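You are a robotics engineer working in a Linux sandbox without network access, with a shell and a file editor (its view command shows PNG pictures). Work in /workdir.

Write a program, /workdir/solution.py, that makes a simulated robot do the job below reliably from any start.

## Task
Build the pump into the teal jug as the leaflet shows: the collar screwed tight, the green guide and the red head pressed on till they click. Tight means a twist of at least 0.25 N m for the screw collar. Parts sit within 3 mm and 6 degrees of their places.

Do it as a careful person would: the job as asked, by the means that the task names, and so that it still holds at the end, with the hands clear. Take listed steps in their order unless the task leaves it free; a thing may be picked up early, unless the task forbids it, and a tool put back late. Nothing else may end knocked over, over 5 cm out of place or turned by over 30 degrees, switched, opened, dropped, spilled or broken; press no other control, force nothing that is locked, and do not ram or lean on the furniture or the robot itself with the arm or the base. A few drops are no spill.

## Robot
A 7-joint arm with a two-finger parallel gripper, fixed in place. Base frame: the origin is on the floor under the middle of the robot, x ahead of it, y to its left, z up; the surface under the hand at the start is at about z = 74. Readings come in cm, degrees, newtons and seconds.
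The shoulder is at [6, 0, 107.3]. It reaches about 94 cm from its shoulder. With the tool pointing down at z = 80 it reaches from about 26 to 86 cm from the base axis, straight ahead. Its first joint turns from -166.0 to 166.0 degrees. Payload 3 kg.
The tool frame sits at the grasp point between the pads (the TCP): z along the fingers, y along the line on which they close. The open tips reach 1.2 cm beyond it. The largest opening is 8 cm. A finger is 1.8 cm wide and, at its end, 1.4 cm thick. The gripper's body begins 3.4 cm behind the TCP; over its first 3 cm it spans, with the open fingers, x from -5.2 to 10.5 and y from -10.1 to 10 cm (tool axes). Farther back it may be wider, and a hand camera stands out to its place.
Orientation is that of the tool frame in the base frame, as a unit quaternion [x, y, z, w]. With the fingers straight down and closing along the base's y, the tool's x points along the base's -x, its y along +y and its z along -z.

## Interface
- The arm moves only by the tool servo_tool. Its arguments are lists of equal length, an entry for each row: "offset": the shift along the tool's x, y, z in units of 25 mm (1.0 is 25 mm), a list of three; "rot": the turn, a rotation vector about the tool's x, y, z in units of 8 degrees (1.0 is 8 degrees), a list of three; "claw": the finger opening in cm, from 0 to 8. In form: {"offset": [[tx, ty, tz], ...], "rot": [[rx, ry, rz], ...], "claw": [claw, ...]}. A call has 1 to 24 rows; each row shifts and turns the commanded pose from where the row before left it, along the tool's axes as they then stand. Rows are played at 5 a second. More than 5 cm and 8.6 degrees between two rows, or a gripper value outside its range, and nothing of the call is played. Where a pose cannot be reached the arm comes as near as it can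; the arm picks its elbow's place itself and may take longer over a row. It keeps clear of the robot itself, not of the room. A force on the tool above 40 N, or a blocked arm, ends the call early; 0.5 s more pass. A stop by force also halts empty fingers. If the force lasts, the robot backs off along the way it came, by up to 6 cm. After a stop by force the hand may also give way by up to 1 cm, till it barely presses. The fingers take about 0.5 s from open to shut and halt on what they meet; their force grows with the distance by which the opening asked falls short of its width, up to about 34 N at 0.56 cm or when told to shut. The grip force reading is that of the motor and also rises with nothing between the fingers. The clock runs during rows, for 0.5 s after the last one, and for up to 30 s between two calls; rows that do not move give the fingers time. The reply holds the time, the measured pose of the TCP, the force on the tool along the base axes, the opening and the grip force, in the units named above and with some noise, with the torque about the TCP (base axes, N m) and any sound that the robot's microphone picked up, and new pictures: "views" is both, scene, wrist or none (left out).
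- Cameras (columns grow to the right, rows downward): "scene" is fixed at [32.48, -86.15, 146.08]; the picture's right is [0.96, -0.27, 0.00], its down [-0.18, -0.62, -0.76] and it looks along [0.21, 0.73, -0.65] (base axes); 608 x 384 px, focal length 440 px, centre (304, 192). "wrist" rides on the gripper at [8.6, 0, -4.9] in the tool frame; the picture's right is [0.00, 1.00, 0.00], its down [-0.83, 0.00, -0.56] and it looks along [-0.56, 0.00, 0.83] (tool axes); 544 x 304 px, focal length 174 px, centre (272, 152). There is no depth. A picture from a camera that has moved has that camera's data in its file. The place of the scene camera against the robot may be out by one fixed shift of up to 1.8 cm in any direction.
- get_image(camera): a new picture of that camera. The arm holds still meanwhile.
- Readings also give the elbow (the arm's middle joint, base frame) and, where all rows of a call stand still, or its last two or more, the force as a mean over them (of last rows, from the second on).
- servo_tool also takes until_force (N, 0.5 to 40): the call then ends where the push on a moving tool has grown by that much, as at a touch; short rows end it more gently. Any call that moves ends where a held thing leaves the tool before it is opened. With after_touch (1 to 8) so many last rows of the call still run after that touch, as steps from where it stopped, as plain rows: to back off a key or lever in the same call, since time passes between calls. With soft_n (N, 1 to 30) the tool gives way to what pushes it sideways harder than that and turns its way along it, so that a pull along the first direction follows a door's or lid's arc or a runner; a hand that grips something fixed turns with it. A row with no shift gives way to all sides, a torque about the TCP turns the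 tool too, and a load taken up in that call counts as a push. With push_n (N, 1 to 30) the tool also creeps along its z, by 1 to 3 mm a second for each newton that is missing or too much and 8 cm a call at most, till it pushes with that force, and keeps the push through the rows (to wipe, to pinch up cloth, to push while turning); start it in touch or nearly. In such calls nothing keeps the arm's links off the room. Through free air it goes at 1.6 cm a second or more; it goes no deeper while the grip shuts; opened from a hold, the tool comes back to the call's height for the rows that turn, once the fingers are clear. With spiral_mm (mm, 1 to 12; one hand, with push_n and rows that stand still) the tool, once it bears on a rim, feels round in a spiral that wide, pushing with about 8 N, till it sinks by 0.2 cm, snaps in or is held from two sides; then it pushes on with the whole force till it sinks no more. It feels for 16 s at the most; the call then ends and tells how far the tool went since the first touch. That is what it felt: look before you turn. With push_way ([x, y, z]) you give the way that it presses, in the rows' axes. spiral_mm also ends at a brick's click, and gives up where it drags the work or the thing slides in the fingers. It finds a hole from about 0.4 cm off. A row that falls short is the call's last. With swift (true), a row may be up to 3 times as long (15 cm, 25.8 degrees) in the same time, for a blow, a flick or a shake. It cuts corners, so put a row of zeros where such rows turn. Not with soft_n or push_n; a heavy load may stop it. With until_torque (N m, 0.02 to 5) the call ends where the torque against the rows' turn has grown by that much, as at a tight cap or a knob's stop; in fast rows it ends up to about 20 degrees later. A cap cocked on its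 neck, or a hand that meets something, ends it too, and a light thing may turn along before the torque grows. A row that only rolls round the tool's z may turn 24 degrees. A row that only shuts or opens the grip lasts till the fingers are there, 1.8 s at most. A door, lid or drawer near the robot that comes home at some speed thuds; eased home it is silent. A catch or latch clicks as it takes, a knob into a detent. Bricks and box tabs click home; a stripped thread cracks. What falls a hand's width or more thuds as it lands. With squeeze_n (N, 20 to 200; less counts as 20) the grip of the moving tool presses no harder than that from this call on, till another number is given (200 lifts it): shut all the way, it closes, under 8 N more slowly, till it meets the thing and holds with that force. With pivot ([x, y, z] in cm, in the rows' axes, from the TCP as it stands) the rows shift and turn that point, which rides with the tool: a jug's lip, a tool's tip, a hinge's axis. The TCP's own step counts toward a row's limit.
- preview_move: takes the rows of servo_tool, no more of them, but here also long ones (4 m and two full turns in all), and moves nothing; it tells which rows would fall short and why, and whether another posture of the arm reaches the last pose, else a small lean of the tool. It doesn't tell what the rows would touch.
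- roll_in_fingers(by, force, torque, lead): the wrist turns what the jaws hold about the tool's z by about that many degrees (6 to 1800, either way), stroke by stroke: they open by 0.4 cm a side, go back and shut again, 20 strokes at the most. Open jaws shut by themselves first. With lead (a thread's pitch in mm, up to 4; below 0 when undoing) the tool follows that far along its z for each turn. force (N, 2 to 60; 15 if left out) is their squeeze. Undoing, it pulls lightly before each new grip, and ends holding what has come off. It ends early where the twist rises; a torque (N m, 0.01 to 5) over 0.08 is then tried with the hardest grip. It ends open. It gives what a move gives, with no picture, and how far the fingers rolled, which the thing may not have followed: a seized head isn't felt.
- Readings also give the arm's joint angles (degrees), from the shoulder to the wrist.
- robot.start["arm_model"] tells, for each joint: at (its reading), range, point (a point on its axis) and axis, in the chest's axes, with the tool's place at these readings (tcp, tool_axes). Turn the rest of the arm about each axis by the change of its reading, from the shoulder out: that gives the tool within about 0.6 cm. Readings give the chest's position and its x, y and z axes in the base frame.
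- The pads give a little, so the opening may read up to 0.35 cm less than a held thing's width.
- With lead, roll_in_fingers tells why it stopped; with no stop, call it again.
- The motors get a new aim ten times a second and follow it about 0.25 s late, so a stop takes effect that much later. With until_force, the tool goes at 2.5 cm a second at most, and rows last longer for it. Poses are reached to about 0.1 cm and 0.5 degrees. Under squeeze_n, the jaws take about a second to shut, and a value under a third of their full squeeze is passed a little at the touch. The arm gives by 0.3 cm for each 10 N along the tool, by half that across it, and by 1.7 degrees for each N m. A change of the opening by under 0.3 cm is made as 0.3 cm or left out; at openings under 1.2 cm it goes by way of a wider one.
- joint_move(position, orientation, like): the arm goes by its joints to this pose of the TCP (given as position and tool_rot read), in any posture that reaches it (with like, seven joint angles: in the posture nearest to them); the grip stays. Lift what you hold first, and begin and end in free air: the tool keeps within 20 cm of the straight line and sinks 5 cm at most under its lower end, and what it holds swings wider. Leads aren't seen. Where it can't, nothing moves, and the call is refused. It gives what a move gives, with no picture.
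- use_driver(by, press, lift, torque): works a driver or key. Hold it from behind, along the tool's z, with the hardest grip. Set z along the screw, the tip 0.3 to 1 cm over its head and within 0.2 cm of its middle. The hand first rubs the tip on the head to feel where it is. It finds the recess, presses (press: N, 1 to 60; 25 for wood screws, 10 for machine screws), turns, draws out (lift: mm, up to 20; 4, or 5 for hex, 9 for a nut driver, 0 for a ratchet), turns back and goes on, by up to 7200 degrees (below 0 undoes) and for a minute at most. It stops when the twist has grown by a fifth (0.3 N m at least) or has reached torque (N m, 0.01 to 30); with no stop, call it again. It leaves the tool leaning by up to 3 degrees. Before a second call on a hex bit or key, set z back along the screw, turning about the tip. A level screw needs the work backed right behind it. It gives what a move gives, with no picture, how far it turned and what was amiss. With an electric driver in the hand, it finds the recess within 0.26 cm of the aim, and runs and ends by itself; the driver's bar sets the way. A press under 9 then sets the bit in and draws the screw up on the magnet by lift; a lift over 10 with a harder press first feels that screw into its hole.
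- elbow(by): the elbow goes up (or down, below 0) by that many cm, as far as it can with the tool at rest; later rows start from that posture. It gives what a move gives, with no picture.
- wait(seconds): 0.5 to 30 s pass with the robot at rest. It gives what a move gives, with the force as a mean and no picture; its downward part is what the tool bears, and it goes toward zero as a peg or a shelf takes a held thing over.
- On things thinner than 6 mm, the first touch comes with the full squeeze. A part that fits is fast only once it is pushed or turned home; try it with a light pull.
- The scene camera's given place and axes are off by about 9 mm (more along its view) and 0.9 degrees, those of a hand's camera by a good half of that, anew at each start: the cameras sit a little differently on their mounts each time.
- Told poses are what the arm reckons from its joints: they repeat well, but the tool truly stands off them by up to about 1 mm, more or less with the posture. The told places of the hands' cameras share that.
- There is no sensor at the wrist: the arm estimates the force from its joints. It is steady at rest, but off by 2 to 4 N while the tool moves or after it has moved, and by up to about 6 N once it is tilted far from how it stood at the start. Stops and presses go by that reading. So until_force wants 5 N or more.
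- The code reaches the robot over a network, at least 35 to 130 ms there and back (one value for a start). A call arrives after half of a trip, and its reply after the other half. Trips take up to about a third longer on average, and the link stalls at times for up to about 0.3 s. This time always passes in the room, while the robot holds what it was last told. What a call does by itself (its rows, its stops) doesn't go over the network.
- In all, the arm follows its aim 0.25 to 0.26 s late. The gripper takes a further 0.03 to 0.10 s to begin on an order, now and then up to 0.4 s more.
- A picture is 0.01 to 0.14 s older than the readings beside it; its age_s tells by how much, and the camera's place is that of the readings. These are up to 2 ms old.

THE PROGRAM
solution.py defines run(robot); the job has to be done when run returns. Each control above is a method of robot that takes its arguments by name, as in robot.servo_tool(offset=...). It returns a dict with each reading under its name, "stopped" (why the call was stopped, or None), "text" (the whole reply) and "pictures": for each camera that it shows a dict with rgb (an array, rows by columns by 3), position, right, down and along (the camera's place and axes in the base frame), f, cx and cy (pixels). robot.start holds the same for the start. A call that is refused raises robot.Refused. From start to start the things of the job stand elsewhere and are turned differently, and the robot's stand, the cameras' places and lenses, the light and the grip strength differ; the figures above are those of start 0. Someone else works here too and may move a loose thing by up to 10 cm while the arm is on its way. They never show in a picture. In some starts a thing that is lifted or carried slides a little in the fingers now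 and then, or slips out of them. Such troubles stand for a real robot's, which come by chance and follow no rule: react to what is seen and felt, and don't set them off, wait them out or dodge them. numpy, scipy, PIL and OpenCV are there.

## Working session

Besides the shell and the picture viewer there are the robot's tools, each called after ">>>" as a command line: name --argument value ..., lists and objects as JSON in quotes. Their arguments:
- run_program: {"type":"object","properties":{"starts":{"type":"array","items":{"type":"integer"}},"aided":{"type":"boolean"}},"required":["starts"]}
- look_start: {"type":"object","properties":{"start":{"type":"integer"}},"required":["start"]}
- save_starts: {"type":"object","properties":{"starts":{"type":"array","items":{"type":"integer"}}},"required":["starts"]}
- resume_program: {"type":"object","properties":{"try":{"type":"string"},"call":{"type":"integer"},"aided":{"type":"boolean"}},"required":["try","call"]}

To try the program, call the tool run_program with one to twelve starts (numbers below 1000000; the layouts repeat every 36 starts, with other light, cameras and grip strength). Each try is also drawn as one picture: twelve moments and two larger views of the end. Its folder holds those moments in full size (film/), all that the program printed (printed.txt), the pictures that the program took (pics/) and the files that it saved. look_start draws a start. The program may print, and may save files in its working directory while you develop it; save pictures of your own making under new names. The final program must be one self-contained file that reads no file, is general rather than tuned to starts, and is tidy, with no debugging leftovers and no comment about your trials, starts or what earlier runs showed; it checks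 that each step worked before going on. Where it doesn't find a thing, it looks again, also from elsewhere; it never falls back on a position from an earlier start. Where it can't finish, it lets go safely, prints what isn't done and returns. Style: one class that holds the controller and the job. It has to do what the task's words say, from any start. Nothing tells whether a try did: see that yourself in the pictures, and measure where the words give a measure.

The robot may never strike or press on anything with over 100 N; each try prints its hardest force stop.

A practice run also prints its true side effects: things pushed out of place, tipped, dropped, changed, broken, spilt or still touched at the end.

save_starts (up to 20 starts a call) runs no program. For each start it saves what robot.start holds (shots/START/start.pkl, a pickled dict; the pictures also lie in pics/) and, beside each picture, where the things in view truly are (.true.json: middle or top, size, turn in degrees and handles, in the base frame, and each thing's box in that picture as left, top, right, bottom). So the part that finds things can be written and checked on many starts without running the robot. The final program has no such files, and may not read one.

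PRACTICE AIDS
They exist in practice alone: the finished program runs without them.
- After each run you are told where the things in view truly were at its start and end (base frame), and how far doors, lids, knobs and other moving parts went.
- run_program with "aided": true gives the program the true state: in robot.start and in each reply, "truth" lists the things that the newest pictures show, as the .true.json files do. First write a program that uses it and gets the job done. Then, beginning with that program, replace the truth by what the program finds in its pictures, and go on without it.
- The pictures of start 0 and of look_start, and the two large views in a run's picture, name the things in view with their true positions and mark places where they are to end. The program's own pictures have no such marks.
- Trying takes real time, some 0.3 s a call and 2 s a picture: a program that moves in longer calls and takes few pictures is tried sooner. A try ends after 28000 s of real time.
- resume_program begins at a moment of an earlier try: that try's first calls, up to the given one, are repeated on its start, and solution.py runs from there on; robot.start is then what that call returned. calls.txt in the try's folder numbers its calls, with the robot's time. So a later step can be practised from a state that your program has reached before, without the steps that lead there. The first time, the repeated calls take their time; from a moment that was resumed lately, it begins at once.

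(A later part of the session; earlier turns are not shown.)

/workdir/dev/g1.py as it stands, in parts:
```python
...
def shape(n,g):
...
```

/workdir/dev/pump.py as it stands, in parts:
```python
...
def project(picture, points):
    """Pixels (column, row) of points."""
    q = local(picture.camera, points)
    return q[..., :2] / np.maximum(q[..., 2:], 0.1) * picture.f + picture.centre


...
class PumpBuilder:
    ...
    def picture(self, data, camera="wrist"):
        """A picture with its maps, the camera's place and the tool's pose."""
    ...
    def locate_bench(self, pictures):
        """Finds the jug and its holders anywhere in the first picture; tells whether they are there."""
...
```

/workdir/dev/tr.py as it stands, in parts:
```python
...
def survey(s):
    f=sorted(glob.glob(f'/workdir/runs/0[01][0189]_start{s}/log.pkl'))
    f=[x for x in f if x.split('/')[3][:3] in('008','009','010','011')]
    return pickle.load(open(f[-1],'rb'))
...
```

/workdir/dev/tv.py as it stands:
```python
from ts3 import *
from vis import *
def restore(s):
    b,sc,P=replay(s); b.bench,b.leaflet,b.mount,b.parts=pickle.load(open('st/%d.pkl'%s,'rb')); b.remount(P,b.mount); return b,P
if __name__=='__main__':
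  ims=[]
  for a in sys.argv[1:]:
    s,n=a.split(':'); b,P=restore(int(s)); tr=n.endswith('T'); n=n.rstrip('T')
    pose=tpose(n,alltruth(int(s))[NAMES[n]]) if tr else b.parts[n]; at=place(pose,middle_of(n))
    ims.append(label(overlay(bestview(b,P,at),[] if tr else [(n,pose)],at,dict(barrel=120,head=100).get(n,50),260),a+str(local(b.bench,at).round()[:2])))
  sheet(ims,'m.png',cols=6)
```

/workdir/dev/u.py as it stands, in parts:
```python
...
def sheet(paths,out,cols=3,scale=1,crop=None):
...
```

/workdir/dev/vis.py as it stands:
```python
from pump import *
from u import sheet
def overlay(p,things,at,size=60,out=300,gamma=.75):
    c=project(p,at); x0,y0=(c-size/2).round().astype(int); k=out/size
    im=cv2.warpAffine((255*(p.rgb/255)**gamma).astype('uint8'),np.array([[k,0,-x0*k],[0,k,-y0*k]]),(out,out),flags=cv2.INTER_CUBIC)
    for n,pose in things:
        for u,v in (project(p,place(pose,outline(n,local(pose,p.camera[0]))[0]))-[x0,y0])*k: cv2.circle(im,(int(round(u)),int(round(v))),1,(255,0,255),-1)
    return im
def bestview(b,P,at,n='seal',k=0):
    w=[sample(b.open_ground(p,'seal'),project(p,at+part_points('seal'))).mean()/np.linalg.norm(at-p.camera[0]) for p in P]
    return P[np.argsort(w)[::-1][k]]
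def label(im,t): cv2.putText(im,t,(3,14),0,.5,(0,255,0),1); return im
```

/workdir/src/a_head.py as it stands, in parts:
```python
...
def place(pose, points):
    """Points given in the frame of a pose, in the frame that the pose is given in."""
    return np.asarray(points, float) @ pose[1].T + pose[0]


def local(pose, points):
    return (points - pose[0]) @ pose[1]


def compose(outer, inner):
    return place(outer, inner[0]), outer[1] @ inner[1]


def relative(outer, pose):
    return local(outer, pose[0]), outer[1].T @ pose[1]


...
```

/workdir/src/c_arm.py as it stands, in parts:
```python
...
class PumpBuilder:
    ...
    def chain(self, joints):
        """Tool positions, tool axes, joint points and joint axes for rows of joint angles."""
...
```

```bash
cd /workdir/dev; cat hd.py fx.py fx2.py | head -70; ls ../runs/006_start10 ../runs/007_start0 ../runs/004_start10
```

```text
from geo import *
d='../runs/007_start0/'
out=[]
for v,ax in (('hand0',0),('hand1',1),('hand2',0),('hand3',1)):
    p=pic(d+f'{v}.png'); R=np.array(p['R']); k=22
    a,z=np.meshgrid(np.arange(-14,14,1/k),np.arange(-22,3,1/k))
    X=np.zeros(a.shape+(3,)); X[...,ax]=a; X[...,2]=z
    uv=pr(p,np.zeros(6),X.reshape(-1,3)@R.T+p['tcp']).reshape(a.shape+(2,)).astype('float32')
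    im=cv2.remap((255*(p['rgb']/255.)**.7).astype('uint8'),uv[...,0],uv[...,1],cv2.INTER_CUBIC)
    ov=im.copy()
    for i in range(-14,14,2): cv2.line(ov,((i+14)*k,0),((i+14)*k,1000),(255,0,255) if i==0 else (0,120,255),1); cv2.putText(im,str(i),((i+14)*k+1,545),0,.4,(255,255,0))
    for i in range(-22,3,2): cv2.line(ov,(0,(i+22)*k),(1000,(i+22)*k),(255,0,255) if i==0 else (0,120,255),1); cv2.putText(im,str(i),(2,(i+22)*k-2),0,.4,(255,255,0))
    out.append(cv2.addWeighted(im,.7,ov,.3,0))
sheet(out,'m.png',cols=2,scale=1.3)
from geo import *
d='../runs/005_start10/'
h=np.array([-0.686,0.048,0.289,0.192,-0.192,0.098])
J=np.array([61.93,9.86,73.92])
def box(x0,x1,y0,y1,z0,z1,top=None):
    a0,a1,b0,b1=top or (x0,x1,y0,y1)
    B=[(x0,y0,z0),(x1,y0,z0),(x1,y1,z0),(x0,y1,z0)];T=[(a0,b0,z1),(a1,b0,z1),(a1,b1,z1),(a0,b1,z1)]
    return [(B[i],B[(i+1)%4]) for i in range(4)]+[(T[i],T[(i+1)%4]) for i in range(4)]+list(zip(B,T))
E=box(-7,7,-8.3,8.3,0,.6)+box(-5,5,-5,5,.6,9.8)+box(-6.2,-5.1,-3,3,.6,3.2)+box(-3,3,5.1,6.2,.6,3.2)+box(-3,3,-6.2,-5.1,.6,3.2)+box(5.1,6.2,-3,3,.6,3.2)+box(3.5,9,16.5,31,0,.6)+box(3.8,8.7,25.8,30.8,.6,9)
E+=[((18,-19,0),(18,23,0)),((18,-19,0),(30.7,-19,27)),((18,23,0),(30.7,23,27))]
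out=[]
for v in 'seal_a jug_c guide_a stand_b spring_a stand_a'.split():
    p=pic(d+v+'.png'); im=cv2.resize((255*(p['rgb']/255.)**.7).astype('uint8'),None,fx=1.8,fy=1.8,interpolation=cv2.INTER_CUBIC)
    c,R=cam(p,h)
    for a,b in E:
        X=np.linspace(a,b,30)+J; ok=((X-c)@R)[:,2]>1
        uv=(pr(p,h,X[ok])+.5)*1.8
        if len(uv)>1: cv2.polylines(im,[np.clip(uv,-3000,3000).astype(np.int32)],False,(255,0,255),1)
    out.append(im[::-1,::-1].copy())
sheet(out,'m.png',cols=2)
from geo import *
d='../runs/005_start10/'
h=np.array([-0.686,0.048,0.289,0.192,-0.192,0.098])
J=np.array([61.93,9.86,73.92])
def plane(v,o,a,b,ra,rb,k=30):
    p=pic(d+v+'.png'); A,Bb=np.meshgrid(np.arange(*ra,1/k),np.arange(*rb,1/k))
    X=J+np.array(o)+A[...,None]*np.array(a)+Bb[...,None]*np.array(b)
    uv=pr(p,h,X.reshape(-1,3)).reshape(A.shape+(2,)).astype('float32')
    im=cv2.remap((255*(p['rgb']/255.)**.7).astype('uint8'),uv[...,0],uv[...,1],cv2.INTER_CUBIC); ov=im.copy()
    for i in range(ra[0],ra[1]): cv2.line(ov,((i-ra[0])*k,0),((i-ra[0])*k,2000),(0,120,255),1); cv2.putText(im,str(i),((i-ra[0])*k+1,10),0,.35,(255,255,0))
    for i in range(rb[0],rb[1]): cv2.line(ov,(0,(i-rb[0])*k),(2000,(i-rb[0])*k),(0,120,255),1); cv2.putText(im,str(i),(2,(i-rb[0])*k-2),0,.35,(255,255,0))
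    return cv2.addWeighted(im,.7,ov,.3,0)
X,Y,Z=np.eye(3)
sheet([plane('stand_b',(0,0,.6),Y,X,(13,33),(0,14)),plane('spring_a',(3.5,0,0),Y,-Z,(13,33),(-12,2)),plane('stand_b',(0,0,7.8),Y,X,(13,33),(0,14)),
 plane('jug_c',(0,0,.6),Y,X,(-10,10),(-9,5)),plane('jug_c',(-6.3,0,0),Y,-Z,(-10,10),(-12,2)),plane('guide_a',(0,0,.6),Y,X,(-10,10),(4,18)),
 plane('seal_a',(0,0,.6),X,Y,(-10,10),(-2,12)),plane('seal_a',(0,6.3,0),X,-Z,(-10,10),(-12,2)),plane('guide_a',(0,-3.3,0),X,-Z,(0,20),(-12,2)),],'m.png',cols=3)
../runs/004_start10:
all.json
all.png
calls.txt
film
film.png
leaf00.json
leaf00.png
leaf01.json
leaf01.png
leaf02.json
leaf02.png
leaf03.json
leaf03.png
leaf10.json
leaf10.png
leaf11.json
leaf11.png
leaf12.json
leaf12.png
leaf13.json
leaf13.png
leaf20.json
leaf20.png
leaf21.json
leaf21.png
leaf22.json
leaf22.png
leaf23.json
leaf23.png
pics
printed.txt
solution.py

../runs/006_start10:
calls.txt
film
film.png
hand0.json
hand0.png
hand1.json
hand1.png
hand2.json
hand2.png
hand3.json
hand3.png
hand4.json
hand4.png
hand5.json
hand5.png
hand6.json
hand6.png
pics
printed.txt
solution.py

../runs/007_start0:
calls.txt
film
film.png
hand0.json
hand0.png
hand1.json
hand1.png
hand2.json
hand2.png
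hand3.json
hand3.png
handc.json
handc.png
pics
printed.txt
solution.py
```

```bash
cd /workdir/dev; cat > armv.py <<'E'
from tv import *
ims=[]
def balls(b,j,sg):
    pos,ax,pts,dirs=[v[0] for v in b.chain(j[None])]; W,A,F=pts[5],dirs[5]*sg,dirs[4]
    L=[(W+A*a-F*f,r) for f,a,r in [(0,0,5.0),(0,4,5),(0,7.5,5),(6,8,4.3),(12,7.5,4.3),(18,5,4.8),(24,1,5.8),(31,0,6)]]
    return L,[(place((pos,ax),h[:3]),h[3]) for h in HAND]
for s in (3,6,12,23,30,15):
    st,log=survey(s); b,P=restore(s); j=np.array([o for n,k,o in log if n!='get_image' and isinstance(o,dict)][-1]['joint angles'])
    for jj,d in ((j,log[-1][2]['pictures']['scene']),(np.array(st['joint angles']),st['pictures']['scene']))[:1+(s in(3,6,12))]:
        sc=b.picture(d,'scene'); true=b.bench; b.locate_bench([b.picture(st['pictures']['scene'],'scene')]); sc.camera=compose(true,relative(b.bench,sc.camera)); b.bench=true
        k=2.2; im=cv2.resize((255*(sc.rgb/255)**.7).astype('uint8'),None,fx=k,fy=k,interpolation=cv2.INTER_CUBIC); L,H=balls(b,jj,1)
        for B,col in((L,(255,0,255)),(H,(0,255,0))):
            m=np.zeros(im.shape[:2],np.uint8)
            for c,r in B: cv2.circle(m,tuple(((project(sc,c)+.5)*k).astype(int).tolist()),int(r*sc.f*k/local(sc.camera,c)[2]),1,-1)
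            cv2.drawContours(im,cv2.findContours(m,cv2.RETR_LIST,1)[0],-1,col,1)
        c=(project(sc,L[0][0])*k).astype(int); im=np.pad(im,((400,400),(400,400),(0,0))); ims.append(im[max(c[1],100)+300:max(c[1],100)+750,c[0]+120:c[0]+640])
sheet(ims,'m.png',cols=3)
E
python armv.py
```

```text
(no output)
```

```bash
cd /workdir && ls && ls src dev && wc -l src/* && cat mk.sh && cat src/a_head.py
```

```text
dev
mk.sh
pics
runs
shots
solution.py
src
src_old
start0
dev:
__pycache__
a.txt
armv.py
b.txt
base.py
bench.py
bench0.pkl
col.py
d2.py
dg.py
ev.py
exp.py
fx.py
fx2.py
g1.py
geo.py
hd.py
kin.py
lay.py
m.png
m1.png
m2.png
old.py
pump.py
rec.py
sh.py
shapes.py
shp.py
st
t1.py
tab.py
tab2.py
tp.py
tr.py
ts1.py
ts2.py
ts3.py
tv.py
u.py
vis.py

src:
a_head.py
b_parts.py
c_arm.py
d_see.py
e_plan.py
  166 src/a_head.py
  207 src/b_parts.py
  199 src/c_arm.py
  233 src/d_see.py
  118 src/e_plan.py
  923 total
cd /workdir; cat src/[a-z]_*.py > dev/pump.py
"""Builds the paint pump into the teal jug, in the order that the leaflet shows.

Lengths are in cm, angles in degrees and forces in N.  A pose is a pair
(position, axes).  The bench frame has its origin on the table under the jug's
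neck, x towards the leaflet and y to the left.  A part's frame has its origin
in the middle of the end that points down in the pump, and z along its axis.
"""
from collections import namedtuple
from types import SimpleNamespace

import cv2
import numpy as np
from scipy.ndimage import maximum_filter
from scipy.optimize import minimize
from scipy.spatial.transform import Rotation

UP = np.array([0.0, 0.0, 1.0])
EYE = np.eye(3)
TABLE_Z = 74.0
CAMERA_IN_TOOL = np.array([8.6, 0.0, -4.9])
MOUNT_SPREAD = [0.4, 0.4, 0.8, 0.4, 0.4, 0.4]

# Fixtures as boxes in the bench frame: x from, x to, y from, y to, height.
PLATES = [(-7, 7, -8.5, 8.5, 0.6), (3, 9, 15.5, 30.5, 0.6)]
CRADLE = [(-6.2, 6.2, -3.4, 3.4, 3.0), (-3.4, 3.4, -6.2, 6.2, 3.0)]
STAND = [(3.8, 8.2, 24.3, 30, 7.8), (5.3, 6.7, 17.2, 18.6, 2.4)]
SCREWS = [(x, y) for x in (-5.9, 5.9) for y in (-7.4, 7.4)] + [(3.9, 16.4), (8.1, 16.4)]
JUG_HALF, JUG_CORNER, JUG_SHOULDER, NECK_TOP = 5.0, 2.0, 11.6, 13.4
# The leaflet leans back from the middle of its foot: depth, half width, height.
LEAFLET = np.array([12.8, 21.2, 27.2])
TABLE_EDGE_X, WALL_X = -37.0, 37.0

# The steps in their order.  Heights are those of a part's lower end over the table.
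#   stations: where along its axis the part may be gripped, best first;  width: its width there
#   mouth: height at which it meets the pump;  engaged: height from which it may be let go;  seat: height at home
#   rim: height of what the fingers would land on;  lean: best pitch of the hand
Step = namedtuple("Step", "stations width squeeze lean mouth engaged seat rim")
STEPS = {
    "seal": Step((1.35,), 3.7, 20, 0, 13.4, 13.0, 12.2, 13.4),
    "barrel": Step((9.9, 8.6, 7.4), 2.55, 30, 0, 13.7, 7.6, 2.25, 13.7),
    "ball": Step((0.65,), 1.3, 20, 0, 15.45, 16.2, 8.45, 15.45),
    "spring": Step((3.3, 2.6), 1.85, 20, 0, 15.45, 14.4, 8.65, 15.45),
    "piston": Step((5.2, 6.2, 4.2), 1.0, 30, 0, 15.45, 14.2, 12.65, 15.45),
    "collar": Step((1.4,), 4.7, 30, -35, 19.65, 13.2, 13.1, 11.6),
    "guide": Step((1.3,), 3.2, 30, 0, 19.65, 15.3, 14.75, 14.4),
    "ring": Step((0.75,), 2.1, 20, 0, 19.65, 18.0, 16.45, 16.45),
    "head": Step((2.1,), 3.58, 30, 0, 19.65, 19.2, 18.5, 17.65),
}
COLLAR_HOME = 12.4
HOVER = 4.0  # height from which the hand takes its last look at a part
SPOUT_HEADING = -90.0  # against the jug's heading


# -------------------------------------------------------------------- geometry

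def unit(v):
    return v / np.linalg.norm(v, axis=-1, keepdims=True)


def grid(*axes):
    return np.stack(np.meshgrid(*axes, indexing="ij"), -1).reshape(-1, len(axes)).astype(float)


def wrap(angle):
    return (angle + 180) % 360 - 180


def ramp(value, low, high):
    return np.clip((value - low) / (high - low), 0, 1)


def turn(axis, angle):
    """Rotation matrix (or matrices) about an axis."""
    return Rotation.from_rotvec(np.multiply.outer(angle, axis), degrees=True).as_matrix()


def turn_between(a, b):
    """Rotation vector that carries the axes a onto the axes b."""
    return Rotation.from_matrix(b @ np.swapaxes(a, -1, -2)).as_rotvec(degrees=True)


def heading_of(v):
    return np.degrees(np.arctan2(v[..., 1], v[..., 0]))


def tilt_of(axes):
    return np.degrees(np.arccos(np.clip(axes[..., 2, 2], -1, 1)))


def place(pose, points):
    """Points given in the frame of a pose, in the frame that the pose is given in."""
    return np.asarray(points, float) @ pose[1].T + pose[0]


def local(pose, points):
    return (points - pose[0]) @ pose[1]


def compose(outer, inner):
    return place(outer, inner[0]), outer[1] @ inner[1]


def relative(outer, pose):
    return local(outer, pose[0]), outer[1].T @ pose[1]


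def on_table(x, y, heading):
    return np.array([x, y, TABLE_Z]), turn(UP, heading)


def tool_axes(heading, pitch=0.0):
    """Fingers down, the camera looking along `heading`; `pitch` swings the fingers that way."""
    return turn(UP, heading) @ turn(-EYE[1], pitch) @ np.diag([-1.0, 1, -1])


def box_distance(offsets, half):
    """Signed distance of points from a box with the given half sizes."""
    d = np.abs(offsets) - half
    return np.linalg.norm(np.maximum(d, 0), axis=-1) + np.minimum(d.max(-1), 0)


def box_points(x0, x1, y0, y1, top):
    return grid([x0, x1], [y0, y1], np.linspace(0, top, 4))


def finger_balls(opening):
    """The two fingers as balls (x, y, z, radius) in the tool frame."""
    balls = [(x, y, z, 0.2) for x in (-0.7, 0, 0.7) for y in (0.2, 1.2) for z in (1.0, 0.3, -0.4)]
    balls += [(x, y, z, 0.5) for x in (-0.55, 0.55) for y, z in ((1.4, -1.2), (2.0, -2.1), (2.1, -3), (1.5, -2.8))]
    balls = np.array(balls) + [0, opening / 2, 0, 0]
    return np.vstack([balls, balls * [1, -1, 1, 1]])


def hand_balls():
    """The gripper's body, the camera and the last link as balls in the tool frame."""
    span = np.linspace(-9.2, 9.2, 17)
    return np.vstack([
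        grid([-1.1, 1.1], span, [-4.3], [0.9]), grid([-1.4, 1.4], span[::2], [-5.8], [1.0]),
        grid([-1.5, 1.5], np.linspace(-8.7, 8.7, 9), [-7.6, -9.6], [1.5]),
        grid([-4.7, -3.5], [-1.2, 0, 1.2], [-4.8, -6.2, -7.7], [0.6]),
        grid([9.15], [-0.6, 0.6], [-6.4], [1.7]), [(4, 0, -8.8, 0.9), (5.4, 0, -8.2, 0.9), (6.8, 0, -7.7, 0.9)],
        grid([-1.6, 1.6], [-7], [-12.6], [2.1]), [(0, 6, -12, 1.8), (0, 8.5, -11.5, 1.8)],
        grid([0], [0], [-14.5, -17.5, -21, -24.5], [4.9])])


def rim_points(x0, x1, y0, y1, z, margin):
    """Points round a rectangle, `margin` outside it."""
    return np.vstack([grid([x0 - margin, x1 + margin], np.linspace(y0 + 1, y1 - 1, 9), [z]),
                      grid(np.linspace(x0 + 1, x1 - 1, 7), [y0 - margin, y1 + margin], [z])])


def leaflet_rim(margin):
    """Points along the foot and the lower sides of the leaflet, `margin` outside it."""
    depth, half, top = LEAFLET
    face = np.vstack([grid([-margin], np.linspace(1 - half, half - 1, 21)),
                      grid(np.linspace(1, 16, 10), [-half - margin, half + margin])])
    return face[:, [0, 1, 0]] * [depth, np.hypot(depth, top), top] / np.hypot(depth, top)


HAND = hand_balls()
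# What the pictures show at points of a fixture: map, points and weight.
BENCH_MARKS = [("jug", grid(np.linspace(-4, 4, 4), np.linspace(-4, 4, 4), [7.5, 10]), 0.5),
               ("wood", np.vstack([rim_points(*plate[:4], 0.3, -0.5) for plate in PLATES]), 1),
               ("wood", np.vstack([rim_points(*plate[:4], 0.3, 0.5) for plate in PLATES]), -1),
               ("wood", grid([4.3, 7.7], [24.8, 29.5], [2, 4.5, 7.4]), 0.3)]
LEAFLET_MARKS = [("paper", leaflet_rim(-0.7), 1), ("paper", leaflet_rim(0.7), -1)]
```

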